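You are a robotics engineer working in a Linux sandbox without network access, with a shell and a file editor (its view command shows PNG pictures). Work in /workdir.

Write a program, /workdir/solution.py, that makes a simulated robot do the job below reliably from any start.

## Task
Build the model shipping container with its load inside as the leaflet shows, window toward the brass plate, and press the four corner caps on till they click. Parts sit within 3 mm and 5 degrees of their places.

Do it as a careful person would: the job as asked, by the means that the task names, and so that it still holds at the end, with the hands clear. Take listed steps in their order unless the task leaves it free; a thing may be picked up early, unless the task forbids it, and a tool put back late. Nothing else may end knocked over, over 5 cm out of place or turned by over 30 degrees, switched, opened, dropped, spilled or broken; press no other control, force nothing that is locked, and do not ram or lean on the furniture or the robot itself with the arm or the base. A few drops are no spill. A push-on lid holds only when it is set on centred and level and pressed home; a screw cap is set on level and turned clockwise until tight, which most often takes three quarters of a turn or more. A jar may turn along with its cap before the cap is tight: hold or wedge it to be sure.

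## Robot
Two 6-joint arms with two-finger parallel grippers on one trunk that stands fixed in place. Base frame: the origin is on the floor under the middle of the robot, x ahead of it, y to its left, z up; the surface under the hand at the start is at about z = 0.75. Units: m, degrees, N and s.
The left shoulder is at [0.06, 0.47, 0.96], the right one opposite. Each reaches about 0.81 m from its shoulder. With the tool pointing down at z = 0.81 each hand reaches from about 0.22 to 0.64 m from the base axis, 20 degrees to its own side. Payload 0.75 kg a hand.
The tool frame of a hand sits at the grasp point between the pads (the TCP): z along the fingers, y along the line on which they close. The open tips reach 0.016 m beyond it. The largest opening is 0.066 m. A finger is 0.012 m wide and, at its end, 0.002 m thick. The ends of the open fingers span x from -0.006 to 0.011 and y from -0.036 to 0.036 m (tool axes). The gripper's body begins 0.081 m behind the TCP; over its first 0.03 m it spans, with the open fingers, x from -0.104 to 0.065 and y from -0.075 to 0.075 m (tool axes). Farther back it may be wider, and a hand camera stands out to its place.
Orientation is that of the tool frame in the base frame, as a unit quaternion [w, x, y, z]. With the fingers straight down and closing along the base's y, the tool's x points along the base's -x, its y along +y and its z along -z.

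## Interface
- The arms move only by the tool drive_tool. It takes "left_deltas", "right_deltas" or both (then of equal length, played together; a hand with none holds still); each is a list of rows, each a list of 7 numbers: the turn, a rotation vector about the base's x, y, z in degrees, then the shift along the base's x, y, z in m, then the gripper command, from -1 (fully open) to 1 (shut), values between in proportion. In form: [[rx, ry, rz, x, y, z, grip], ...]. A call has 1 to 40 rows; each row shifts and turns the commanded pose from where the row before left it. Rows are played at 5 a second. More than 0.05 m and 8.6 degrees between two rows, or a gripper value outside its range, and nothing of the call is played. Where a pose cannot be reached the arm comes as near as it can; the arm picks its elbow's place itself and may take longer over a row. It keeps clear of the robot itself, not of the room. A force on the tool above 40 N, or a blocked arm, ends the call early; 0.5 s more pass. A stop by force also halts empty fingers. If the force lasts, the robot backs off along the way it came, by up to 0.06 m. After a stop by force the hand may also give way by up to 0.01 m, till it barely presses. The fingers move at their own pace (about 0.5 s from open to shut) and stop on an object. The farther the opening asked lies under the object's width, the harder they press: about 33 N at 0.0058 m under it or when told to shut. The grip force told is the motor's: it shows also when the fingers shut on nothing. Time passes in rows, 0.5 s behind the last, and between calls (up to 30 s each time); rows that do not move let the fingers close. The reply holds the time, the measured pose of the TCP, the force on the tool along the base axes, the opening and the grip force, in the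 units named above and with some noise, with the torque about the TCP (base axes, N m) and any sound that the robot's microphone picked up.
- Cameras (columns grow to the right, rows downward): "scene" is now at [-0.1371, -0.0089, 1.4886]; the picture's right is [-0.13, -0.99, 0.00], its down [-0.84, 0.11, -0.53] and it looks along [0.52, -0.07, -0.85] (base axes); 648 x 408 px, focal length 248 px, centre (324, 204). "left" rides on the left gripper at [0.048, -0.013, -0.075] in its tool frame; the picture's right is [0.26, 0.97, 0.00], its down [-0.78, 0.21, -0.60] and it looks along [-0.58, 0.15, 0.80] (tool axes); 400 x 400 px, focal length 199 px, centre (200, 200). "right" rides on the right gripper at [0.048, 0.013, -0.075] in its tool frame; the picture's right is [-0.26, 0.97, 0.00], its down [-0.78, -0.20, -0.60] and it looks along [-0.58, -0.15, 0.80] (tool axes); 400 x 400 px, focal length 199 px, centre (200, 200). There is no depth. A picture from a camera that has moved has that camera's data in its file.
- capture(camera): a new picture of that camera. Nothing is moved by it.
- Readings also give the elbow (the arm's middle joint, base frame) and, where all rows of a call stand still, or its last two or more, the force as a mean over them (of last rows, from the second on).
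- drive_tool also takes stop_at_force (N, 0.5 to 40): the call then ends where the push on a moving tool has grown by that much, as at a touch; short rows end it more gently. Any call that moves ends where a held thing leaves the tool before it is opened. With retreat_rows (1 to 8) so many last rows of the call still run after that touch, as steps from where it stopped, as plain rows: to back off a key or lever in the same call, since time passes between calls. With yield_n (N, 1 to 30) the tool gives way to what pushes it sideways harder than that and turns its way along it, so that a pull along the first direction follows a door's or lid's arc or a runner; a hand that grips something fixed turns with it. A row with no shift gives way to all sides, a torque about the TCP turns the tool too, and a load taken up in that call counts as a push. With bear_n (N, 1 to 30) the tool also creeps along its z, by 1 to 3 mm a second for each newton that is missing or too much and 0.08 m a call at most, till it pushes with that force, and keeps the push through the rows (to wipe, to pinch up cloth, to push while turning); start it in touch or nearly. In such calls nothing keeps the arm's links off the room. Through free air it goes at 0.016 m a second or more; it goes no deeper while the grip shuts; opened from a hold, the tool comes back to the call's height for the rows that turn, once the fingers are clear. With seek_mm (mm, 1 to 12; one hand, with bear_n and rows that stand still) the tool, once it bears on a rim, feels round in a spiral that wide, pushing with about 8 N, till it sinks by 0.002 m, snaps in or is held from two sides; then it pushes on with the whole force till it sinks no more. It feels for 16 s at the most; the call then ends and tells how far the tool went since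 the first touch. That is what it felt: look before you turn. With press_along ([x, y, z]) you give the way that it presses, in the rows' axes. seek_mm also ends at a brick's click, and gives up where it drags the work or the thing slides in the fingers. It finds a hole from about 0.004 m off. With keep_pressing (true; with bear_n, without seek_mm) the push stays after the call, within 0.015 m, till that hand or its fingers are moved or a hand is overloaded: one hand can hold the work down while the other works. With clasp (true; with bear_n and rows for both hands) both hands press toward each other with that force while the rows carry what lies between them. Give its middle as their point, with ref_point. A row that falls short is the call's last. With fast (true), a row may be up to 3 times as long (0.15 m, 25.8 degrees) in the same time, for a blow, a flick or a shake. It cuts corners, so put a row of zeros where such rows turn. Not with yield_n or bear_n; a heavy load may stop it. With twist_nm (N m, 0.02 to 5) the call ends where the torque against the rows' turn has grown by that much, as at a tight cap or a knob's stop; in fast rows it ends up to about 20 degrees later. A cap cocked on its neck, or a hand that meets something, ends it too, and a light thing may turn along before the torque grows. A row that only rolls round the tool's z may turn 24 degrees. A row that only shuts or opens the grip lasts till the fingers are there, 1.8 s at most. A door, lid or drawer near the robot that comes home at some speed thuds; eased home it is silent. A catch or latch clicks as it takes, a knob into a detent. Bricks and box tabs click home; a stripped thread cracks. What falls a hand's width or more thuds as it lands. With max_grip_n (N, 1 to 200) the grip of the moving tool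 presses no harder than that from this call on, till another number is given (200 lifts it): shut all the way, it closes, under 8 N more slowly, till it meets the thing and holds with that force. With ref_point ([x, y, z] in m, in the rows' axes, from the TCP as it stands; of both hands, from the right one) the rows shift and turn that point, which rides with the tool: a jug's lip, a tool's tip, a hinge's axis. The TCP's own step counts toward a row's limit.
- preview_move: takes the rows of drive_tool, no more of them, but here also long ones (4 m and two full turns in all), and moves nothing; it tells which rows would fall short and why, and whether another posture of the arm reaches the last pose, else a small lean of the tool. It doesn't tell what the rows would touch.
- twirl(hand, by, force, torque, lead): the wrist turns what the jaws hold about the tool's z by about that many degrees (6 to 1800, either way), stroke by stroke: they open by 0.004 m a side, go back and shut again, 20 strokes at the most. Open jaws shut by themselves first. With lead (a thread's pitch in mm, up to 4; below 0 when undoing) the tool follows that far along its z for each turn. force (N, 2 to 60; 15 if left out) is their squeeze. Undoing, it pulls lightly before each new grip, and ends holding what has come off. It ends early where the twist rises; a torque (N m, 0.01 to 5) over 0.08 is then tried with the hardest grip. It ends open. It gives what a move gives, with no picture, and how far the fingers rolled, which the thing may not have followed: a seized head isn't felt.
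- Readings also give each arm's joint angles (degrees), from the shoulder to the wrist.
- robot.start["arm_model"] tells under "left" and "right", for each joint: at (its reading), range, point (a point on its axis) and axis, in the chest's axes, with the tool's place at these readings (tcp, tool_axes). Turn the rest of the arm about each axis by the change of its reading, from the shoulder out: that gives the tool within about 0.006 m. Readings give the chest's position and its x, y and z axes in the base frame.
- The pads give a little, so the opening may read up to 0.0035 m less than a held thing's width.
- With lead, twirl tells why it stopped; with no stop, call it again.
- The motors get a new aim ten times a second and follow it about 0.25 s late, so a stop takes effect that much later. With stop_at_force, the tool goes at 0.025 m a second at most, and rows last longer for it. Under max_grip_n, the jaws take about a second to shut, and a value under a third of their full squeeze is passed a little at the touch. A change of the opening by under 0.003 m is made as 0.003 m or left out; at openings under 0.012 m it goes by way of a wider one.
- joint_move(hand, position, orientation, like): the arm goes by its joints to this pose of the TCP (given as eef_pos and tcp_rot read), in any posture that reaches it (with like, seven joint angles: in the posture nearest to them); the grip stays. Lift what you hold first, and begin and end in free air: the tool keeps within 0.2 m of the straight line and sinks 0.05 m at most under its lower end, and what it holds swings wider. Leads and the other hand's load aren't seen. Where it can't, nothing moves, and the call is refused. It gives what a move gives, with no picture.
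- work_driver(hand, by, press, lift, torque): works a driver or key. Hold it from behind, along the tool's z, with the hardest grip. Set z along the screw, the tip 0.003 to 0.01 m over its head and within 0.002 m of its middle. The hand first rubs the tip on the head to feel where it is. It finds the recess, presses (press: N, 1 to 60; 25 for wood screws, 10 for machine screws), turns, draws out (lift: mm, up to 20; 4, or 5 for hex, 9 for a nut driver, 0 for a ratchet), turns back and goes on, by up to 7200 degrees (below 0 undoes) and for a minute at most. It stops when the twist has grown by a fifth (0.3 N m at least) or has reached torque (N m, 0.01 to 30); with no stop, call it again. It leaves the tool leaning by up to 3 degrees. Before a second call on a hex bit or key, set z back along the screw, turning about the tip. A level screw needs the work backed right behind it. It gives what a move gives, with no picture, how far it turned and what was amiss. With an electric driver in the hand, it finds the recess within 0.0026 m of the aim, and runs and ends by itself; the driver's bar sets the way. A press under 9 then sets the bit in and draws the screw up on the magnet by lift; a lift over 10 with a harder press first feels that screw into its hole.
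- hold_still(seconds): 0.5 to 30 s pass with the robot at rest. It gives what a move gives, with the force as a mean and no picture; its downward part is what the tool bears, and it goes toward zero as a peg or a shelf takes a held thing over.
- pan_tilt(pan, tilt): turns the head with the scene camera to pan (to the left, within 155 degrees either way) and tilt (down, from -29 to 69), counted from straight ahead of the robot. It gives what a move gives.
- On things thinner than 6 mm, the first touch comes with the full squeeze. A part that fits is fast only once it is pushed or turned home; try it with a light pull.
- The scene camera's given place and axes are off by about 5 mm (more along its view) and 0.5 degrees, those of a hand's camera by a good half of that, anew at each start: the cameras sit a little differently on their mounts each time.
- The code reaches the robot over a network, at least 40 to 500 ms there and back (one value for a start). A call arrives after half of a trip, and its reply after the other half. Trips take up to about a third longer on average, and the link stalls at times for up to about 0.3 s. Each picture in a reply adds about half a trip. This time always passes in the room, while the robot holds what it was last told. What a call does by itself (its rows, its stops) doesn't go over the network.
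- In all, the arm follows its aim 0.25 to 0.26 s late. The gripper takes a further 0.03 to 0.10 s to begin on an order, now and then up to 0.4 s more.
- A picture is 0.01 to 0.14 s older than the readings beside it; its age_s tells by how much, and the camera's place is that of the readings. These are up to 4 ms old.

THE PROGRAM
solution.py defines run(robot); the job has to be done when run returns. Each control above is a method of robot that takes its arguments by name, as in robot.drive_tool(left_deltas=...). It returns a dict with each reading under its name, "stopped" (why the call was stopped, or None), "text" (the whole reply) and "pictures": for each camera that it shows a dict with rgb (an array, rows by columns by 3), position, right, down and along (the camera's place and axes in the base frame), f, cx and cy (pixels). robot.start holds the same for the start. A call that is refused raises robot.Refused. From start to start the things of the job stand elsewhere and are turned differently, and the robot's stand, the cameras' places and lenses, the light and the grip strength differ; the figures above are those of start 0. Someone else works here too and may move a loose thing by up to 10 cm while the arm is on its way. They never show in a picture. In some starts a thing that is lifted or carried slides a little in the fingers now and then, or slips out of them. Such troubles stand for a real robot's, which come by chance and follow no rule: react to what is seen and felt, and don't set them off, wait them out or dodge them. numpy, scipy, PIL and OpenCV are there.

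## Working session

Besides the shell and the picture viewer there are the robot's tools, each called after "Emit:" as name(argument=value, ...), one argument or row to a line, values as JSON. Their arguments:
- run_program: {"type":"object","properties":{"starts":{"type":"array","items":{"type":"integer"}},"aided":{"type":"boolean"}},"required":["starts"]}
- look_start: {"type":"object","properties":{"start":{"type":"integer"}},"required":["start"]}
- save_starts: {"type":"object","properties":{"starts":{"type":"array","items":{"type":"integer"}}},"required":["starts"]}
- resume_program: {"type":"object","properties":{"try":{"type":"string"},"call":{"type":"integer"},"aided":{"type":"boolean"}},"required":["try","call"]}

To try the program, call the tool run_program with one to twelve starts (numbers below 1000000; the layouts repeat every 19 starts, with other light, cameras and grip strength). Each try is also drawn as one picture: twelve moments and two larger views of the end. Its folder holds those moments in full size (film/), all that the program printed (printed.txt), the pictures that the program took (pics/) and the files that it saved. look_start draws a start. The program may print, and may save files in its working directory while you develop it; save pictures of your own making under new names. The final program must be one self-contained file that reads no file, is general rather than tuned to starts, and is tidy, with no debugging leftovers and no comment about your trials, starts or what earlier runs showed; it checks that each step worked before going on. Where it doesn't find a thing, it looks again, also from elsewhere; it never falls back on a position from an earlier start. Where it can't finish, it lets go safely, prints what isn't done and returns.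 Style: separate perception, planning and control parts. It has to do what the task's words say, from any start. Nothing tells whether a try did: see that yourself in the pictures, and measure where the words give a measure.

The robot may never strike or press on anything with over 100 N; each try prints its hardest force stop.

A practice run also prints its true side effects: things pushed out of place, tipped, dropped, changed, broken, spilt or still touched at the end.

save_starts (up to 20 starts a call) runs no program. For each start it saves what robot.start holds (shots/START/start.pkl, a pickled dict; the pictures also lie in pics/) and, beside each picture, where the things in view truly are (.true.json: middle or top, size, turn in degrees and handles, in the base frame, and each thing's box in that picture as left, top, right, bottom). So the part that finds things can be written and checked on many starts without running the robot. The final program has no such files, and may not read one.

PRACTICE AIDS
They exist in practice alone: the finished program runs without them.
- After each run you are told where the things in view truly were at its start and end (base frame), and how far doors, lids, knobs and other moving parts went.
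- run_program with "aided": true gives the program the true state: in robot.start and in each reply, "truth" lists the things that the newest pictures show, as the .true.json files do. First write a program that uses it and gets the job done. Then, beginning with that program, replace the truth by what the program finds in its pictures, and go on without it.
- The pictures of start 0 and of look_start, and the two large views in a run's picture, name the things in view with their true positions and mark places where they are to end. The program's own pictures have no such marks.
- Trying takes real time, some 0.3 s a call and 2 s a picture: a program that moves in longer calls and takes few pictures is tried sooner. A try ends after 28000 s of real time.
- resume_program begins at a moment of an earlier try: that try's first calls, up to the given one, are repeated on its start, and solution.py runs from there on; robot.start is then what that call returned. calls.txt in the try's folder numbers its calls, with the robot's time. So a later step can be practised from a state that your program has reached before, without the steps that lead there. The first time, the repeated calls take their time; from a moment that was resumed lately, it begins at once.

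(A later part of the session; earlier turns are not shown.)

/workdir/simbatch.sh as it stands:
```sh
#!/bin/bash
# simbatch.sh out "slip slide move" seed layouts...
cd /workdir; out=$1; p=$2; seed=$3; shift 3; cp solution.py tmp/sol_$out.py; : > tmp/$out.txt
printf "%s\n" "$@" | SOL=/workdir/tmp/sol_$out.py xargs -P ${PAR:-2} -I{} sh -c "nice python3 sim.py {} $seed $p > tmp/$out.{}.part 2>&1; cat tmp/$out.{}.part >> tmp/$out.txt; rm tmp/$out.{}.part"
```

```bash
cd /workdir && ./build.sh dev && (./simbatch.sh a "0.06 0.1 0.1" 1 0 5 > /dev/null 2>&1 &) ; cat src/40_belief.py src/50_picture.py src/55_search.py
```

```text
# ======================================================================================
# Perception: one Kalman filter over the arms' errors, the cameras' mounts and all things
# ======================================================================================

def spread(tilt, yaw, across, up):
    """Standard deviations for the six entries of a twist, from degrees and millimetres."""
    return np.array([tilt * DEG, tilt * DEG, yaw * DEG, across * MM, across * MM, up * MM])


class Frame:
    """A pose relative to a parent frame (None is the base), with its six entries in the filter."""

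    def __init__(self, parent, local):
        self.parent, self.local, self.slot = parent, local, None

    @property
    def pose(self):
        return self.local if self.parent is None else self.parent.pose @ self.local

    def jacobian(self, size):
        """How the filter's entries move this frame, as a twist in the base frame."""
        result = np.zeros((6, size)) if self.parent is None else self.parent.jacobian(size)
        result[:, self.slot] += adjoint(self.pose)
        return result

    def state(self):
        return self.local

    def correct(self, start, change):
        self.local = nudge(start, change)


class Thing(Frame):
    """A thing that is measured. worth: how well the pictures bore it out when it was found.

    sure: whether its place is known well. missed: how many pictures in a row have failed to show it there.
    width: how far apart the fingers are that hold it.
    """

    def __init__(self, kind, local):
        super().__init__(None, local)
        self.kind, self.shape, self.solid = kind, kind.shape, kind.solid
        self.worth, self.sure, self.missed, self.width = 0.0, False, 0, kind.width

    @property
    def middle(self):
        return apply(self.pose, self.shape.middle)


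class Fixture:
    """Something in the way that is not measured."""

    def __init__(self, shape, place):
        self.shape, self.solid, self.pose = shape, shape, place


class Linkage:
    """Where an arm's links put the tool, given the readings and the errors of its joints and base."""

    def __init__(self, chain):
        self.chain, self.joints, self.errors, self.slot = chain, np.zeros(6), np.zeros(9), None

    @property
    def pose(self):
        return self.pose_at(self.joints)

    def pose_at(self, joints):
        return shifted(self.chain.tool(joints + self.errors[:6]), self.errors[6:])

    def joints_for(self, tools):
        tools = np.array(tools)
        tools[..., :3, 3] -= self.errors[6:]
        return self.chain.solve(tools) - self.errors[:6]

    def jacobian(self, size):
        _, points, axes = self.chain.forward(self.joints + self.errors[:6])
        result = np.zeros((6, size))
        result[:, self.slot] = np.c_[np.c_[axes, np.cross(points + self.errors[6:], axes)].T, np.eye(6)[:, 3:]]
        return result

    def state(self):
        return self.errors

    def correct(self, start, change):
        self.errors = start + change


class Hand(Frame):
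    """The true tool frame: the linkage's, but for a small error that changes with the posture."""

    WOBBLE = spread(0.1, 0.1, 0.3, 0.3)

    def __init__(self, name):
        super().__init__(Linkage(Chain(SIDES[name])), np.eye(4))
        self.name, self.opening = name, WIDEST
        self.camera = Frame(self, CAMERA_MOUNT[name])

    def pose_at(self, joints):
        return self.parent.pose_at(joints) @ self.local

    def joints_for(self, tools):
        return self.parent.joints_for(tools @ inverse(self.local))

    def limbs(self):
        elbow, wrist = self.parent.chain.forward(self.parent.joints + self.parent.errors[:6])[1][2:4]
        return [Fixture(gripper_shape(round(self.opening / MM)), self.pose),
                Fixture(FOREARM_SHAPE, pose(wrist, turn_onto(Z, elbow - wrist)))]


class Belief:
    """What is known of the robot and the things, and how well."""

    def __init__(self):
        self.cov, self.members, self.things, self.fixtures = np.zeros((0, 0)), [], [], []
        self.table_sides = np.array([[-1.0, 0, 0.25]])
        self.hands = {name: Hand(name) for name in SIDES}
        for hand in self.hands.values():
            self.enter(hand.parent, np.r_[np.array([1.3, 0.6, 0.6, 2.6, 1.8, 2.6]) * DEG, [1.2 * MM] * 3])
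            self.enter(hand, hand.WOBBLE)
            self.enter(hand.camera, spread(0.35, 0.35, 2.5, 3))

    def enter(self, member, sigmas):
        size = len(self.cov)
        member.slot = slice(size, size + len(sigmas))
        self.cov = np.pad(self.cov, (0, len(sigmas)))
        self.members.append(member)
        self.reset(member, sigmas)
        return member

    def add(self, kind, place, sigmas):
        self.things.append(self.enter(Thing(kind, place), sigmas))
        return self.things[-1]

    def remove(self, thing):
        self.things.remove(thing)
        self.members.remove(thing)
        self.cov = np.delete(np.delete(self.cov, thing.slot, 0), thing.slot, 1)
        for member in self.members:
            if member.slot.start > thing.slot.start:
                member.slot = slice(member.slot.start - 6, member.slot.stop - 6)

    def save(self):
        return self.cov.copy(), list(self.things), [(member, member.state()) for member in self.members]

    def restore(self, saved):
        """Takes back the measurements made and the things added since the state was saved."""
        self.cov, self.things, self.members = saved[0].copy(), list(saved[1]), [member for member, _ in saved[2]]
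        for member, state in saved[2]:
            member.correct(state, np.zeros(member.slot.stop - member.slot.start))

    @contextlib.contextmanager
    def trial(self):
        saved = self.save()
        yield
        self.restore(saved)

    def all(self, kind):
        return [thing for thing in self.things if thing.kind is kind]

    def other(self, hand):
        return next(other for other in self.hands.values() if other is not hand)

    def held(self, hand):
        return next((thing for thing in self.things if thing.parent is hand), None)

    def bodies(self, hand=None):
        """All things and fixtures, and the arm that this hand may meet."""
        return self.things + self.fixtures + (self.other(hand).limbs() if hand else [])

    def table_room(self, points):
        """How far inside the table's edge each point lies."""
        return -(points[:, :2] @ self.table_sides[:, :2].T + self.table_sides[:, 2]).max(1)

    def reset(self, member, sigmas):
        self.cov[member.slot] = self.cov[:, member.slot] = 0
        self.loosen(member, sigmas)

    def loosen(self, member, sigmas, axes=None):
        """Adds doubt along the member's own axes, or along those of a pose in the base frame."""
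        root = np.diag(sigmas) if axes is None else adjoint(inverse(member.pose) @ axes) * sigmas
        self.cov[member.slot, member.slot] += root @ root.T

    def put(self, thing, parent, place, sigmas):
        """Takes the thing to be at that place in the base frame, riding on the parent."""
        thing.parent, thing.local = parent, place if parent is None else inverse(parent.pose) @ place
        self.reset(thing, sigmas)

    def reframe(self, thing, step):
        """Turns the frame of a thing by one of the turns that leave it looking the same."""
        change = np.eye(len(self.cov))
        change[thing.slot, thing.slot] = adjoint(inverse(step))
        thing.local, self.cov = thing.local @ step, change @ self.cov @ change.T

    def read(self, hand, joints, opening):
        """Takes new readings of an arm; the farther it went, the less is known of its wobble."""
        kept = np.exp(-norm((joints - hand.parent.joints) * [5, 5, 4, 2, 2, 1.5]))
        hand.parent.joints, hand.opening = joints, opening
        hand.local = blend(np.eye(4), hand.local, kept)
        self.cov[hand.slot] *= kept
        self.cov[:, hand.slot] *= kept
        self.loosen(hand, hand.WOBBLE * np.sqrt(1 - kept ** 2))

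    def relation(self, frame, other):
        """How the filter's entries move the frame against another, as a twist along its own axes."""
        size = len(self.cov)
        return adjoint(inverse(frame.pose)) @ (frame.jacobian(size) - (other.jacobian(size) if other else 0))

    def doubt(self, frame, other):
        rows = self.relation(frame, other)
        return rows @ self.cov @ rows.T

    def update(self, camera, measure, rounds, hints=()):
        """An iterated update. measure(round) gives (thing, information, pull) against the camera.

        Hints are (thing, twist) pairs: where a search found things, for the first round to start from.
        """
        starts, change = [member.state() for member in self.members], np.zeros(len(self.cov))
        shrink = 0
        for step in range(-1 if hints else 0, rounds):
            firm = np.diag(spread(0.3, 0.3, 0.3, 0.3) ** -2)
            found = [(thing, firm, firm @ twist) for thing, twist in hints] if step < 0 else measure(step)
            if not found:
                break
            rows = np.vstack([self.relation(thing, camera) for thing, _, _ in found])
            information = block_diag(*[item[1] for item in found])
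            pull = np.concatenate([item[2] for item in found]) + information @ rows @ change
            reach = self.cov @ rows.T
            gain = reach @ np.linalg.inv(np.eye(len(rows)) + information @ rows @ reach)
            change, shrink = gain @ pull, gain @ information @ reach.T
            for member, start in zip(self.members, starts):
                member.correct(start, change[member.slot])
        self.cov = self.cov - shrink
        self.cov = (self.cov + self.cov.T) / 2

    def pin(self, thing, place, sigmas, against=None):
        """Takes it as measured that the thing is at that place, with these errors along the base's axes."""
        axes = block_diag(place[:3, :3], place[:3, :3])
        information = axes.T @ np.diag(sigmas ** -2.0) @ axes
        self.update(against, lambda step: [(thing, information, information @ twist_between(thing.pose, place))], 2)


# ======================================================================================
# Perception: pictures
# ======================================================================================

def convex_hides(corners, eye, points, margin):
    """Whether the hull of the corners, grown by the margin, lies between the eye and each point."""
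    planes = ConvexHull(corners).equations
    height, slope = planes[:, :3] @ eye + planes[:, 3] - margin, (points - eye) @ planes[:, :3].T
    crossing = -height / np.where(np.abs(slope) < 1e-12, 1e-12, slope)
    enter = np.where(slope < 0, crossing, 0).max(1)
    return np.where(slope >= 0, crossing, 1).min(1).clip(max=1) > np.maximum(enter, 0)


def shrunk(image, size):
    return cv2.erode(image, np.ones((size, size), np.uint8), borderValue=0)


class Picture:
    """One picture with the frame of its camera, its edges and its colours."""

    # For each colour: the middle and the spread of log(red/green), log(blue/green) and log(brightness),
    # all counted from those of the table top.
    COLOURS = {
        "table": ((0, 0.03, 0), (0.05, 0.08, 0.55)),
        "wood": ((0.19, -0.25, -0.2), (0.05, 0.1, 0.5)),
        "plinth": ((0.17, -0.05, -0.8), (0.15, 0.15, 0.45)),
        "green": ((-0.75, -0.4, -0.5), (0.3, 0.2, 0.8)),
        "red": ((1.15, 0, -0.2), (0.3, 0.18, 0.7)),
        "orange": ((0.7, -0.7, 0.05), (0.2, 0.35, 0.3)),
        "blue": ((-0.28, 0.55, -0.7), (0.25, 0.17, 0.8)),
        "sky": ((-0.16, 0.25, 0), (0.09, 0.07, 0.45)),
        "white": ((0.01, 0.11, 0.1), (0.04, 0.045, 0.35)),
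        "ivory": ((0.09, 0.03, -0.1), (0.045, 0.06, 0.45)),
        "yellow": ((0.22, -1.2, -0.1), (0.12, 0.45, 0.8)),
    }

    def __init__(self, data, camera, hand=None):
        self.rgb, self.camera, self.hand = np.asarray(data["rgb"], np.uint8), camera, hand
        self.focal, self.centre = data["f"], np.array([data["cx"], data["cy"]]) - 0.55
        self.size = np.array(self.rgb.shape[1::-1])
        self.fingers, self.cache, self.white, self.mount = [], {}, None, np.eye(4)
        self.pose, self.free = camera.pose, shrunk(np.ones(self.rgb.shape[:2], np.uint8), 7)
        if hand:
            self.joints, self.opening = hand.parent.joints, hand.opening
            self.mask_fingers()

    def mask_fingers(self):
        """Marks what the fingers hide, anew whenever the camera's mount is known better."""
        if self.hand and norm(self.mount[:3, 3] - self.camera.local[:3, 3]) > 0.5 * MM:
            self.mount, self.cache = self.camera.local, {}
            self.fingers = [apply(inverse(self.mount), corners) for corners in finger_corners(self.opening)]
            free = np.ones(self.rgb.shape[:2], np.uint8)
            for corners in self.fingers:
                cv2.fillConvexPoly(free, cv2.convexHull(np.int32(self.pixels(corners).clip(-9000, 9000))), 0)
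            self.free = shrunk(free, 7)

    def pixels(self, seen):
        """The pixels of points given in the camera's frame."""
        return self.focal * seen[..., :2] / np.maximum(seen[..., 2:], 2 * MM) + self.centre

    def project(self, points):
        return self.pixels(apply(inverse(self.pose), points))

    def covers(self, middles, radius):
        """Whether balls of that radius reach into the picture, near enough to be made out."""
        seen = apply(inverse(self.pose), middles)
        inside = (np.abs(seen[:, :2]) < seen[:, 2:] * self.size / 2 / self.focal + radius).all(1)
        return inside & (norm(seen, 1) < (0.45 + radius if self.hand else 2))

    def lookup(self, image, points):
        """An image's values at the pixels of these points of the base frame, and whether each is in view."""
        column, row = np.int32(self.project(points) + 0.5).clip(0, self.size - 1).T
        return image[row, column], self.free[row, column]

    def shows(self, points):
        return self.covers(points, 0) * self.lookup(self.free, points)[1].astype(float)

    def cached(self, key, make):
        """An image that is made once and kept in whole hundredths."""
        if key not in self.cache:
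            self.cache[key] = np.int8(np.rint(100 * make()).clip(-127, 127))
        return self.cache[key]

    @functools.lru_cache(maxsize=2)
    def smooth(self):
        return cv2.GaussianBlur(np.float32(self.rgb) / 255, (0, 0), 0.6)

    @functools.lru_cache(maxsize=2)
    def tints(self):
        logs = np.log(self.smooth() + 0.02)
        return np.dstack([logs[..., 0] - logs[..., 1], logs[..., 2] - logs[..., 1],
                          np.maximum(np.maximum(logs[..., 0], logs[..., 1]), logs[..., 2])])

    def table_tint(self):
        """The tint of the table top: the commonest pale colour where the table should be."""
        grid = np.mgrid[0.28:0.62:0.008, -0.45:0.45:0.008, TABLE:TABLE + 1].reshape(3, -1).T
        tints, seen = self.lookup(self.tints(), grid)
        tints = tints[(seen > 0) & (np.abs(tints[:, :2] + 0.08) < 0.25).all(1) & (tints[:, 2] > -1.3)]
        if len(tints) < 60:
            return None
        near = cKDTree(tints[:, :2]).query_ball_point(tints[::5, :2], 0.03)
        return np.median(tints[max(near, key=len)], 0)

    def colour(self, name):
        """How well each pixel fits the colour, from 0 to 100."""
        def make():
            middle, width = np.float32(self.COLOURS[name])
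            away = ((self.tints() - np.float32(self.white + middle)) / width) ** 2 @ np.float32([1, 1, 1]) / 3
            return 1 / (1 + away * away * away)
        return self.cached(name, make)

    def ridges(self, blur):
        """Thin edges as doubled directions, so that both senses of an edge add up, blurred by so many pixels."""
        def thin():
            image = np.sqrt(self.smooth())
            dx, dy = cv2.Sobel(image, -1, 1, 0) / 8, cv2.Sobel(image, -1, 0, 1) / 8
            field = np.dstack([(dy * dy - dx * dx).sum(2), -2 * (dx * dy).sum(2)])
            power = norm(field, 2) + 1e-9
            crest = power / cv2.dilate(power, np.ones((3, 3), np.uint8))
            return field * (crest * self.free / (power + 0.02 ** 2))[..., None]

        def blurred():
            return cv2.GaussianBlur(np.float32(self.cached("thin", thin)), (0, 0), blur) * (0.5 + blur) / 100
        return self.cached(blur, blurred)

    def profiles(self, pixels, normals, reach):
        """The contrast across edges, in half pixels out to the reach on either side."""
        steps = np.arange(-reach - 1, reach + 1.1, 0.5)
        across = pixels[:, None] + steps[:, None] * normals[:, None]
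        colours = 0
        for along in (-1.5, 0, 1.5):
            spots = np.float32(across + along * normals[:, None, ::-1] * (1, -1))
            colours = colours + cv2.remap(self.smooth(), spots, None, cv2.INTER_CUBIC) / 3
        return steps[1:-1], norm(colours[:, 2:] - colours[:, :-2], 2), colours.mean((1, 2))


class Trace:
    """The visible edge points of a thing in a picture, and how far from them the picture's edges lie."""

    def __init__(self, picture, thing, others):
        self.picture, self.thing = picture, thing
        place, shape = thing.pose, thing.shape
        eye = apply(inverse(place), picture.pose[:3, 3])
        pixel = max(norm(eye - shape.middle) - shape.radius / 2, 0.05) / picture.focal
        marks, pieces = shape.edges(eye, int(np.clip(round(4 * pixel / shape.STEP), 1, 8)))
        self.points, self.tangents, self.pieces = marks[:, 0], marks[:, 1], pieces
        self.locate()
        self.keep((self.seen[:, 2] > 0.02) & (self.length > 0.2)
                  & (np.abs(self.pixels - picture.size / 2) < picture.size / 2 - 6).all(1))
        self.keep(~shape.hides(eye, self.points))
        for corners in picture.fingers:
            margin = 0.3 * MM if thing.parent is picture.hand else 1.5 * MM
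            self.keep(~convex_hides(corners, np.zeros(3), self.seen, margin))
        for other in others:
            if other is not thing and len(self.points):
                back = inverse(other.pose) @ place
                there, points = apply(back, eye), apply(back, self.points)
                if self.passes(there - other.shape.middle, points - there, other.shape.radius):
                    self.keep(~other.solid.hides(there, points, -0.5 * MM))
        self.crowded = np.zeros(len(self.points))
        self.fit, self.pixel = 0.0, pixel

    @staticmethod
    def passes(start, rays, radius):
        share = (-(rays @ start) / (rays ** 2).sum(1)).clip(0, 1)
        return (norm(start + share[:, None] * rays, 1) < radius + 2 * MM).any()

    def keep(self, chosen):
        for name in ("points", "tangents", "pieces", "seen", "pixels", "normals", "length", "rows"):
            setattr(self, name, getattr(self, name)[chosen])

    def locate(self):
        """Projects the points, and works out how a twist of the thing moves them across their edges."""
        view = inverse(self.picture.pose) @ self.thing.pose
        self.seen = apply(view, self.points)
        depth = np.maximum(self.seen[:, 2:], 2 * MM)
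        slopes, along = self.seen[:, :2] / depth, self.tangents @ view[:3, :3].T
        along = along[:, :2] - slopes * along[:, 2:]
        self.length = norm(along, 1) + 1e-9
        self.pixels = self.picture.pixels(self.seen)
        self.normals = along[:, ::-1] * (-1, 1) / self.length[:, None]
        pull = np.c_[self.normals, -(self.normals * slopes).sum(1)] @ view[:3, :3] * self.picture.focal / depth
        self.rows = np.c_[np.cross(self.points, pull), pull]

    def match(self, reach):
        """The offset to the best edge within reach of each point, and how clear that edge is."""
        steps, contrast, level = self.picture.profiles(self.pixels, self.normals, reach)
        clear = contrast / (0.02 + 0.06 * level[:, None])
        peak = (contrast[:, 1:-1] >= contrast[:, :-2]) & (contrast[:, 1:-1] > contrast[:, 2:])
        merit = peak * np.minimum(clear[:, 1:-1], 2) * np.exp(-1.4 * (steps[1:-1] / reach) ** 2)
        best, each = merit.argmax(1) + 1, np.arange(len(merit))
        before, top, after = (contrast[each, best + shift] for shift in (-1, 0, 1))
        offsets = steps[best] + 0.25 * np.clip((after - before) / np.maximum(2 * top - before - after, 1e-9), -1, 1)
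        return offsets, peak.any(1) * np.clip(1.5 * clear[each, best] - 0.5, 0, 1)

    def say(self):
        """How much each point counts for the fit. Of the largest things, the long edges must not outvote the rest."""
        ways = np.abs(self.tangents).argmax(1)
        return 1 / np.maximum(np.bincount(ways), 50)[ways] if self.thing.kind in (PLINTH, BOARD) else None

    def measure(self, reach):
        """The information on the thing's twist, and the pull on it. Points of one piece share an error."""
        self.locate()
        self.offsets, self.clarity = self.match(reach)
        self.fit = np.average(self.clarity * (np.abs(self.offsets) < 0.8 + 0.3 * MM / self.pixel), weights=self.say())
        weights = self.clarity / (1 + (self.offsets / (0.3 * reach)) ** 2) ** 2 / 0.4 ** 2
        members = self.pieces == np.unique(self.pieces)[:, None]
        shared = 0.2 ** 2 + (0.12 * MM / self.pixel) ** 2 + 0.8 ** 2 * (members @ self.crowded) / members.sum(1)
        totals = (members * weights) @ np.c_[self.rows, self.offsets]
        both = self.rows.T @ (weights[:, None] * np.c_[self.rows, self.offsets])
        both -= totals[:, :6].T @ (totals / (members @ weights + 1 / shared)[:, None])
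        return self.thing, both[:, :6], both[:, 6]


def mark_crowded(traces):
    """Marks points that have a parallel edge so near that the two blur together."""
    pixels, normals = (np.vstack([getattr(trace, name) for trace in traces]) for name in ("pixels", "normals"))
    first, second = cKDTree(pixels).query_pairs(4.0, output_type="ndarray").T
    gap = np.abs(((pixels[first] - pixels[second]) * normals[first]).sum(1))
    near = (np.abs((normals[first] * normals[second]).sum(1)) > 0.95) & (gap > 0.5) & (gap < 2.8)
    crowded = np.zeros(len(pixels))
    crowded[first[near]] = crowded[second[near]] = 1
    for trace, part in zip(traces, np.split(crowded, np.cumsum([len(trace.points) for trace in traces]))):
        trace.crowded = part


# ======================================================================================
# Perception: searching pictures for the pose of a thing
# ======================================================================================

RANDOM = np.random.default_rng(1)


def judge(picture, kind, poses, blur, count):
    """For each pose, sums of evidence and of weight: edges, colour inside, colour just outside."""
    marks, outline_only = kind.sketches[count]
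    points, tangents, first, second = np.float32(marks).transpose(1, 0, 2)
    views = np.float32(inverse(picture.pose) @ poses)
    turns, shifts = views[:, :3, :3].transpose(1, 0, 2).reshape(-1, 3), views[:, :3, 3].T[..., None]
    eyes = -np.einsum("nij,ni->nj", views[:, :3, :3], views[:, :3, 3])
    width, height = picture.size

    def land(local):
        x, y, z = (turns @ np.float32(local).T).reshape(3, len(poses), -1) + shifts
        near = 1 / np.maximum(z, 0.01)
        x, y = x * near, y * near
        column = (x * picture.focal + float(picture.centre[0] + 0.5)).clip(0, width - 1).astype(np.int32)
        row = (y * picture.focal + float(picture.centre[1] + 0.5)).clip(0, height - 1).astype(np.int32)
        index = row * int(width) + column
        return x, y, near, index, picture.free.take(index) * (z > 0.02)

    fronts = [eyes @ normals.T > (points * normals).sum(1) for normals in (first, second)]
    outline = fronts[0] ^ fronts[1]
    x, y, near, index, free = land(points)
    dx, dy, dz = (turns @ tangents.T).reshape(3, len(poses), -1)
    dx, dy = dx - x * dz, dy - y * dz
    length = np.sqrt(dx * dx + dy * dy) + 1e-6
    weight = (outline | (fronts[0] & ~outline_only)) * free * near
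    field = picture.ridges(blur).reshape(-1, 2).take(index, 0).astype(np.float32)
    sums = [(weight * (field[..., 0] * (dx * dx - dy * dy) + 2 * field[..., 1] * dx * dy) / length).sum(1) / count,
            (weight * length).sum(1) / count]
    colour = picture.colour(kind.colour)
    for local, chosen in ((kind.filling, 1), (points[::2] + 3 * MM * (first + second)[::2], outline[:, ::2])):
        _, _, near, index, free = land(local)
        weight = chosen * free * near / len(local)
        sums += [(weight * colour.take(index)).sum(1), weight.sum(1)]
    return np.array(sums)


def merit(pictures, kind, poses, blur, count=60):
    """How well each pose of a thing explains the pictures."""
    sums, middles = np.zeros((6, len(poses))), poses[:, :3] @ np.r_[kind.shape.middle, 1]
    for picture in pictures:
        shown = np.flatnonzero(picture.covers(middles, kind.shape.radius))
        for first in range(0, len(shown), 1500):
            chosen = shown[first:first + 1500]
            sums[:, chosen] += judge(picture, kind, poses[chosen], blur, count)
    edges, inside, outside = sums[::2] / 100 / (sums[1::2] + [[0.4], [0.6], [0.2]])
    return edges + 0.5 * inside - (0 if kind is PALLET else 0.35) * outside


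def nudged(start, twists):
    steps = np.tile(np.eye(4), (len(twists), 1, 1))
    steps[:, :3, :3], steps[:, :3, 3] = Rotation.from_rotvec(twists[:, :3]).as_matrix(), twists[:, 3:]
    return start @ steps


def anneal(pictures, kind, start, root, blur, count):
    """The best pose near the start and its merit; root @ root.T is the covariance of the twist to it.

    The steps are measured in pixels and shrink together with the blur of the edges.
    """
    points = kind.sketches[60][0][:, 0]
    probes = nudged(start, np.vstack([np.zeros(6), 0.01 * root.T]))
    moves = []
    for picture in pictures:
        pixels = np.array([picture.project(apply(probe, points)) for probe in probes])
        shown = picture.lookup(picture.free, apply(start, points))[1] > 0
        moves.append((pixels[1:, shown] - pixels[0, shown]).reshape(6, -1) / 0.01)
    moves = np.hstack(moves)
    squares, directions = np.linalg.eigh(moves @ moves.T / max(moves.shape[1], 1))
    best, steps = np.zeros((1, 6)), np.eye(6)
    levels = [level for level in (6, 4, 2.5) if level <= blur] + [1.6, 1.6, 1, 1, 1]
    for number, level in enumerate(levels):
        noise = RANDOM.standard_normal((count * (1 if number else 3), 6)) @ steps.T
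        tries = np.vstack([best, best[np.arange(len(noise)) % len(best)] + noise])
        merits = merit(pictures, kind, nudged(start, tries @ root.T), level, 60 if level > 3 else 200)
        order = np.argsort(0.003 * (tries ** 2).sum(1) - merits)
        best, left = tries[order[:max(3, count // (10 + 3 * number))]], len(levels) - number
        steps = directions / np.sqrt(4 + squares.clip(0) / (level * min(0.5, 0.1 * left)) ** 2)
    return nudge(start, root @ best[0]), merits[order[0]]


def root_of(cov):
    values, vectors = np.linalg.eigh(cov)
    return vectors * np.sqrt(values.clip(0))


def about_middle(kind, sigmas):
    """A root of the covariance for turns about a thing's middle rather than its origin."""
    return adjoint(pose(kind.shape.middle)) @ np.diag(sigmas)
```

```bash
cd /workdir && cat src/60_sight.py src/65_find.py
```

```text
# How far a held thing may creep or slide, as twists about the middle of the pads.
CREEP = np.array([0.3 * DEG, 1 * DEG, 0.3 * DEG, 0.6 * MM, 0.2 * MM, 0.6 * MM])
SLIDE = np.array([0.5 * DEG, 10 * DEG, 0.5 * DEG, 4 * MM, 0.2 * MM, 4 * MM])


def share_fitting(traces):
    """The share of the traces' points that lie on edges of their pictures, and how many points there are."""
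    fits, sizes = np.array([(0, 3)] + [(trace.fit, len(trace.points)) for trace in traces if trace]).T
    return fits @ sizes / sizes.sum(), sizes.sum()


class Sight:
    """Brings pictures into the belief."""

    GOOD, CLEAR = 0.45, 0.62

    def __init__(self, belief):
        self.belief, self.whites, self.bar = belief, {}, self.GOOD

    @contextlib.contextmanager
    def being_strict(self):
        self.bar = self.CLEAR
        yield
        self.bar = self.GOOD

    def picture(self, data, hand=None):
        if hand:
            camera = hand.camera
        else:
            camera = self.belief.enter(Frame(None, camera_pose(data)), spread(0.6, 0.6, 5, 8))
        picture = Picture(data, camera, hand)
        tints = self.whites.setdefault(hand, [])
        if len(tints) < 5 and picture.table_tint() is not None:
            tints.append(picture.table_tint())
        picture.white = np.median(tints, 0) if tints else np.array([-0.05, -0.15, -0.5])
        return picture

    def place(self, picture):
        """Brings the pose of an earlier picture up to date with what is known of the arm."""
        hand = picture.hand
        picture.mask_fingers()
        picture.pose = hand.parent.pose_at(picture.joints) @ hand.camera.local if hand else picture.camera.pose

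    def refine(self, thing, pictures):
        """Fits one thing to these pictures. Gives the share of its visible edges that they show."""
        return share_fitting([self.observe(picture, [thing]).get(thing) for picture in pictures])[0]

    def traces(self, picture, things):
        picture.pose = picture.camera.pose
        near = [thing for thing in things if picture.covers(thing.middle[None], thing.shape.radius)[0]]
        bodies = self.belief.bodies(picture.hand)
        traces = [Trace(picture, thing, bodies) for thing in near]
        traces = [trace for trace in traces if len(trace.points) >= 6]
        if traces:
            mark_crowded(traces)
        return traces

    def blur_of(self, trace):
        """By how many pixels the trace may be off."""
        doubt = self.belief.doubt(trace.thing, trace.picture.camera)
        return np.sqrt(np.percentile(((trace.rows @ doubt) * trace.rows).sum(1), 85))

    def absorb(self, picture, things, hints=()):
        """Updates the belief by those of the things that fit the picture. Gives the traces of all."""
        belief, traces = self.belief, []
        saved = belief.save()

        def measure(step):
            picture.pose = picture.camera.pose
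            if step == 0:
                traces[:] = self.traces(picture, things)
            return [trace.measure((3.0, 2.5, 2.0, 1.5, 1.5)[step]) for trace in traces]

        belief.update(picture.camera, measure, 5, hints)
        picture.pose = picture.camera.pose
        poor = [trace for trace in traces if trace.fit < self.bar]
        if poor or not traces:
            belief.restore(saved)
            rest = [trace.thing for trace in traces if trace not in poor]
            return poor + (self.absorb(picture, rest, [hint for hint in hints if hint[0] in rest]) if rest else [])
        return traces

    def seek(self, trace):
        """Searches as far around a thing as it is in doubt, and absorbs it. A wide search is made several times."""
        thing, picture, blur, outcomes = trace.thing, trace.picture, self.blur_of(trace), []
        root = 1.2 * root_of(self.belief.doubt(thing, picture.camera))
        while len(outcomes) < (1 if blur < 6 else 4) and all(fit < 0.9 for fit, _, _ in outcomes):
            with self.belief.trial():
                picture.pose = picture.camera.pose
                place = anneal([picture], thing.kind, thing.pose, root, blur / 1.5, 150 if blur < 6 else 500)[0]
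                traces = self.absorb(picture, [thing], [(thing, twist_between(thing.pose, place))])
                outcomes.append((share_fitting(traces)[0], traces, self.belief.save()))
        _, traces, state = max(outcomes, key=lambda outcome: outcome[0])
        self.belief.restore(state)
        return traces

    def reconsider(self, thing, pictures, axes, shift, margin):
        """Fits a thing to the pictures where it is thought to be, or shifted along the axes if that is better.

        The shift is a pair of twists: how far it may have gone, and how well a search tells where to.
        """
        belief, outcomes = self.belief, []
        root = adjoint(inverse(thing.pose) @ axes) * shift[0]
        root = root_of(belief.doubt(thing, thing.parent) + root @ root.T)
        for gone in False, True:
            with belief.trial():
                if gone:
                    belief.put(thing, thing.parent, anneal(pictures, thing.kind, thing.pose, root, 6, 400)[0], 0 * shift[1])
                    belief.loosen(thing, shift[1], axes)
                fit = self.refine(thing, pictures)
                worth = fit + merit(pictures, thing.kind, thing.pose[None], 1.6, 200)[0]
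                outcomes.append((worth - gone * margin, fit, belief.save()))
        note("reconsider", thing.kind.name, len(pictures), *[np.array(outcome[:2]) for outcome in outcomes])
        _, fit, state = max(outcomes, key=lambda outcome: outcome[0])
        belief.restore(state)
        return fit

    def observe(self, picture, things=None):
        """Absorbs a picture. Gives the trace of each thing that should show in it."""
        hand, done = picture.hand, {}
        picture.mask_fingers()
        if hand:
            now = hand.parent.joints, hand.opening
            self.belief.read(hand, picture.joints, picture.opening)
        left = list(self.belief.things if things is None else things)
        while left:
            traces = self.traces(picture, left)
            sure = [trace.thing for trace in traces if self.blur_of(trace) < 1.5]
            if not traces:
                break
            largest = max(traces, key=lambda trace: len(trace.points) * trace.thing.shape.radius)
            taken = sure if largest.thing in sure else [largest.thing]
            done.update({trace.thing: trace for trace in
                         (self.absorb(picture, sure) if largest.thing in sure else self.seek(largest))})
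            left = [trace.thing for trace in traces if trace.thing not in taken]
        picture.pose = picture.camera.pose
        if hand:
            self.belief.read(hand, *now)
        return done


def camera_pose(data):
    axes = np.array([data["right"], data["down"], data["along"]], float).T
    return pose(data["position"], Rotation.from_matrix(axes).as_matrix())


# ======================================================================================
# Perception: finding the things
# ======================================================================================

def flat_poses(spots, yaws):
    """Level poses at each of the spots with each of the yaws."""
    poses = np.tile(np.eye(4), (len(spots), len(yaws), 1, 1))
    poses[:, :, :3, :3], poses[:, :, :3, 3] = about(2, np.asarray(yaws, float)), np.asarray(spots)[:, None]
    return poses.reshape(-1, 4, 4)


def ground(belief, points, skip=None):
    """The height of what lies under each point: the table, a board, the plinth or a broad part."""
    heights = np.full(len(points), TABLE)
    for thing in belief.things:
        if thing.kind in (BOARD, PLINTH, PALLET, BIN, ROOF) and thing is not skip and thing.pose[2, 2] > 0.995:
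            local = apply(inverse(thing.pose), points)[:, :2]
            for low, high in [] if isinstance(thing.parent, Hand) else thing.solid.boxes:
                if (high - low)[:2].max() > 10 * MM:
                    under = ((local >= low[:2]) & (local <= high[:2])).all(1)
                    heights = np.maximum(heights, under * (thing.pose[2, 3] + high[2]))
    return heights


def overlap(kind, place, other):
    """Which share of a thing at that place would lie inside the other thing."""
    distances = other.solid.distance(apply(inverse(other.pose) @ place, kind.bulk))
    return np.mean(distances < (other.kind in PARTS) * 1.5 * MM)


class Finder:
    """Searches whole pictures for things that are not yet known."""

    AREA = np.mgrid[0.16:0.72:0.005, -0.7:0.66:0.005, TABLE:TABLE + 1].reshape(3, -1).T
    FAINT = 1.1

    def __init__(self, sight):
        self.sight, self.belief, self.seats = sight, sight.belief, []

    def area(self, spots=None, radius=0.0):
        """The points of the table, or those within the radius of one of the spots."""
        area = self.AREA[self.belief.table_room(self.AREA) > -5 * MM]
        return area if spots is None else area[cKDTree(spots[:, :2]).query(area[:, :2])[0] < radius]

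    def votes(self, pictures, colour, points, radius):
        """How much the pictures show that colour at each point, where no known thing explains it."""
        total, weights = np.zeros(len(points)), np.full(len(points), 0.3)
        for picture in pictures:
            shown = np.flatnonzero(picture.covers(points, 0))
            values, seen = picture.lookup(picture.colour(colour), points[shown])
            weight = seen / norm(points[shown] - picture.pose[:3, 3], 1)
            for alike, share in (True, 0), (False, values / 100):
                claimed = np.zeros_like(picture.free)
                for thing in self.belief.things:
                    if thing.kind in PARTS and alike == (thing.kind.colour == colour) and picture.covers(
                            thing.middle[None], radius)[0]:
                        outline = cv2.convexHull(np.int32(picture.project(apply(thing.pose, thing.shape.corners))))
                        cv2.fillConvexPoly(claimed, outline.clip(-9000, 9000), 1)
                weight = weight * np.where(picture.lookup(claimed, points[shown])[0], share, 1)
            total[shown] += weight * values / 100
            weights[shown] += weight
        return total / weights

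    def outline_table(self, pictures):
        """Takes the table to be the hull of the largest pale patch at its height."""
        rows = len(np.unique(self.AREA[:, 0]))
        pale = np.uint8(self.votes(pictures, "table", self.AREA, 0) > 0.55).reshape(rows, -1)
        labels = cv2.connectedComponents(cv2.morphologyEx(pale, cv2.MORPH_OPEN, np.ones((3, 3))))[1].ravel()
        if labels.any():
            patch = self.AREA[labels == np.bincount(labels)[1:].argmax() + 1]
            boards = [apply(board.pose, BOARD.shape.corners) for board in self.belief.all(BOARD)]
            self.belief.table_sides = ConvexHull(np.vstack([patch] + boards)[:, :2]).equations

    def plinth(self, picture):
        """The likeliest pose of the plinth in a picture, but for a half turn."""
        spots = np.mgrid[0.26:0.7:0.008, -0.34:0.29:0.008, TABLE:TABLE + 1].reshape(3, -1).T
        poses, blur = flat_poses(spots, np.arange(0, 180, 6) * DEG), 6 if picture.hand else 2.5
        merits, tries = merit([picture], PLINTH, poses, blur), []
        for _ in range(4):
            start = poses[merits.argmax()]
            tries.append(anneal([picture], PLINTH, start, np.diag(spread(0, 3, 5, 0)), blur, 100))
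            merits[norm(poses[:, :3, 3] - start[:3, 3], 1) < 15 * MM] = -1
        note("plinth", *[np.r_[worth, place[:2, 3], yaw_of(place) / DEG] for place, worth in tries])
        return max(tries, key=lambda item: item[1])[0]

    def wood_middle(self, scene, centre, side):
        """The middle of the wood that shows on one side of the centre."""
        ahead, aside, _ = (self.AREA - centre).T
        points = self.AREA[(np.abs(ahead) < 0.2) & (0.08 < aside * side) & (aside * side < 0.5)]
        weights = self.votes([scene], "wood", points, 0) ** 2 + 1e-3
        return weights @ points / weights.sum()

    def hints(self, scene, kind, count):
        """A few spots, well apart, where a picture of the whole table shows the colour of that kind."""
        spots, found = self.area(), []
        spots[:, 2] = ground(self.belief, spots) + min(kind.width, kind.height) / 2
        votes = self.votes([scene], kind.colour, spots, kind.shape.radius)
        while len(found) < count and votes.max() > 0.3:
            found.append(spots[votes.argmax()])
            votes[norm(spots - found[-1], 1) < 80 * MM] = 0
        return np.array(found)

    def guesses(self, pictures, kind, stance, area, count):
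        """The likeliest poses in that stance within the area, well apart from each other."""
        radius, found = kind.shape.radius, []
        spots = np.c_[area[:, :2], ground(self.belief, area)]
        if kind is BOARD or kind in WALLS:
            spots[:, 2] = TABLE if kind is BOARD else RACK_FLOOR
        votes = self.votes(pictures, kind.cue[0], spots + apply(stance, Z * kind.cue[1]), radius)
        period = 2 * np.pi / kind.folds if kind.folds else 1e-3
        period = period if stance[2, 2] ** 2 > 0.5 else np.pi if kind.reversible or kind is CAP else 2 * np.pi
        yaws = np.linspace(0, period, int(period * min(radius, 0.12) / (7 * MM)) + 1, endpoint=False)
        likely = (votes > np.clip(0.7 * votes.max(initial=0), 0.05, 0.45)) | (kind is BOARD)
        poses = flat_poses(spots[likely], yaws) @ stance
        merits = merit(pictures, kind, poses, 6 if kind is BOARD else 2.5)
        middles = poses[:, :3] @ np.r_[kind.shape.middle, 1]
        while len(found) < count and merits.max(initial=0) > 0.2:
            best = merits.argmax()
            clash = any(overlap(kind, poses[best], other) > 0.3 for other in self.belief.things)
            found += [] if clash else [poses[best]]
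            merits[norm(middles - middles[best], 1) < (8 * MM if clash else min(0.6 * radius, 20 * MM))] = 0
        return found

    def leanings(self, kind, place):
        """The pose, and one that leans on a board's edge if it lies across one."""
        middle = apply(place, kind.shape.middle)
        for board in self.belief.all(BOARD):
            local = apply(inverse(board.pose), middle)[:2]
            beyond = np.abs(local) - BOARD.shape.high[:2]
            if -8 * MM < beyond.max() < kind.shape.radius < 50 * MM:
                outward = board.pose[:3, beyond.argmax()] * np.sign(local[beyond.argmax()])
                lifted = np.r_[middle[:2], TABLE + 8 * MM + kind.height / 2]
                return [place, pose(lifted, rot(np.cross(Z, outward) * 21 * DEG)) @ shifted(place, -middle)]
        return [place]

    def best_pictures(self, pictures, kind, place, count):
        points = apply(place, kind.sketches[60][0][:, 0])
        worth = [picture.shows(points).sum() / norm(place[:3, 3] - picture.pose[:3, 3]) for picture in pictures]
        return [pictures[index] for index in np.argsort(worth)[::-1][:count] if worth[index] > 0]

    def candidates(self, pictures, kind, area, count, askew):
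        """Poses that fit the pictures, the best first and no two alike, each with its merit."""
        sigmas = spread(0, 2, 6, 0) if kind is BOARD else spread(1, 2, 4, 1) if kind in WALLS else spread(10, 5, 4, 3)
        guesses = [guess for stance in kind.stances for guess in self.guesses(pictures, kind, stance, area, count)]
        tries, kept = [], []
        for guess in guesses + [seat.place for seat in self.seats if seat.kind is kind and not seat.part]:
            chosen = self.best_pictures(pictures, kind, guess, 8 if kind.shape.radius > 0.1 else 4)
            starts = [(start, sigmas, 50) for start in self.leanings(kind, guess)]
            starts += [(shifted(guess, Z * 5 * MM), spread(22, 15, 5, 6), 200)] * askew
            tries += [anneal(chosen, kind, start, about_middle(kind, doubt), 4, size)[0]
                      for start, doubt, size in starts if chosen]
        merits = merit(pictures, kind, np.array(tries).reshape(-1, 4, 4), 1.6, 200)
        for index in np.argsort(-merits):
            steps = [inverse(place) @ tries[index] for place, _ in kept]
            if not any(norm(apply(step, kind.shape.middle) - kind.shape.middle) < 2.5 * MM and step[2, 2] > 0.99
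                       for step in steps):
                kept.append((tries[index], merits[index]))
        return kept

    def enter(self, pictures, kind, place, score):
        """Adds a thing to the belief and fits it to the pictures."""
        thing = self.belief.add(kind, place, spread(0.03, 1, 3, 0.3) if kind is BOARD else spread(2, 2, 1.5, 1.5))
        thing.worth = score + self.sight.refine(thing, self.best_pictures(pictures, kind, place, 6))
        return thing

    def find(self, pictures, kind, wanted, area, askew=False):
        """Adds up to so many things of that kind to the belief, and gives them; if askew, at any tilt."""
        for picture in pictures:
            self.sight.place(picture)
        rated, found, saved = [], [], self.belief.save()
        for place, score in self.candidates(pictures, kind, area, wanted + (9 if kind is BOARD else 3), askew):
            if len(rated) < 2 * wanted + 4 and self.is_free(kind, place):
                thing = self.enter(pictures, kind, place, score)
                rated.append((thing.worth - 0.08 * (abs(place[2, 2]) < 0.7 or place[2, 2] < 0), place, score))
                self.belief.restore(saved)
        for worth, place, score in sorted(rated, key=lambda item: -item[0]):
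            if len(found) < wanted and worth > self.FAINT * (kind is not BOARD) and self.is_free(kind, place):
                found.append(self.enter(pictures, kind, place, score))
                self.settle(found[-1], pictures)
                note("found", kind.name, score, found[-1].worth - score, found[-1].middle, tilt_of(found[-1].pose) / DEG)
        return found

    def is_free(self, kind, place):
        return all(overlap(kind, place, other) < 0.3 for other in self.belief.things)

    def settle(self, thing, pictures):
        """Tells a thing's top from its bottom, and uses that one which is nearly level must rest flat."""
        kind, upended = thing.kind, pose(Z * thing.kind.height, rot(Y * np.pi))
        if kind is BOARD:
            return
        if thing.pose[2, 2] < 0 if kind.reversible else kind is CAP and self.hole_on_top(thing, pictures):
            self.belief.reframe(thing, upended)
        if not kind.folds and abs(thing.pose[2, 2]) < 0.7:
            self.belief.reframe(thing, turn(Z * np.arctan2(-thing.pose[2, 1], -thing.pose[2, 0])))
        floor = RACK_FLOOR if kind in WALLS else ground(self.belief, thing.middle[None], thing)[0]
        flat = shifted(kind.resting(levelled(thing.pose)), np.r_[thing.middle[:2], floor])
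        turned, risen = norm(twist_between(thing.pose, flat)[:3]), abs((thing.pose - flat)[2, 3])
        if turned < (12 if kind is CAP else 6) * DEG and risen < 4 * MM:
            self.belief.pin(thing, flat, spread(1.5 if kind in WALLS else 0.1, 1000, 1000, 0.3))

    @staticmethod
    def hole_on_top(cap, pictures):
        """Whether the dark spot of a cap's hole shows on the end that is taken for its top."""
        evidence = 0
        ring = np.array([rot(Z * angle)[:, 0] for angle in np.arange(6) * np.pi / 3])
        for picture in pictures:
            eye = apply(inverse(cap.pose), picture.pose[:3, 3])
            sign, end = (1, CAP.height * Z) if eye[2] > 0 else (-1, 0 * Z)
            points = apply(cap.pose, end + np.vstack([0 * Z, ring * MM, ring * 5.5 * MM]))
            reds, seen = picture.lookup(picture.smooth()[..., 0], points)
            if seen.all() and picture.hand:
                evidence += sign * (0.75 - reds[:7].min() / np.median(reds[7:])) * (eye[2] / (eye @ eye)) ** 4
        return evidence > 0

    @staticmethod
    def brass_side(plinth, picture):
        """How strongly a picture says that the brass plate is on the plinth's +y side rather than its -y side."""
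        evidence = 0
        for side in -1, 1:
            face = np.array([(x, 66 * side, 6.6) for x in (-30, -15, 0, 15, 30, -115, -100, -85, 85, 100, 115)]) * MM
            sight = apply(inverse(plinth.pose), picture.pose[:3, 3]) - face[2]
            tints, seen = picture.lookup(picture.tints(), apply(plinth.pose, face))
            pixels = 12 * MM * picture.focal * side * sight[1] / (sight @ sight)
            if pixels > 1.5 and seen[:5].sum() > 2 and seen[5:].sum() > 2:
                yellow = tints[:, 0] - tints[:, 1]
                contrast = np.median(yellow[:5][seen[:5] > 0]) - np.median(yellow[5:][seen[5:] > 0])
                evidence += side * np.clip(contrast - 0.3, -0.3, 0.6) * min(pixels, 5)
        return evidence
```

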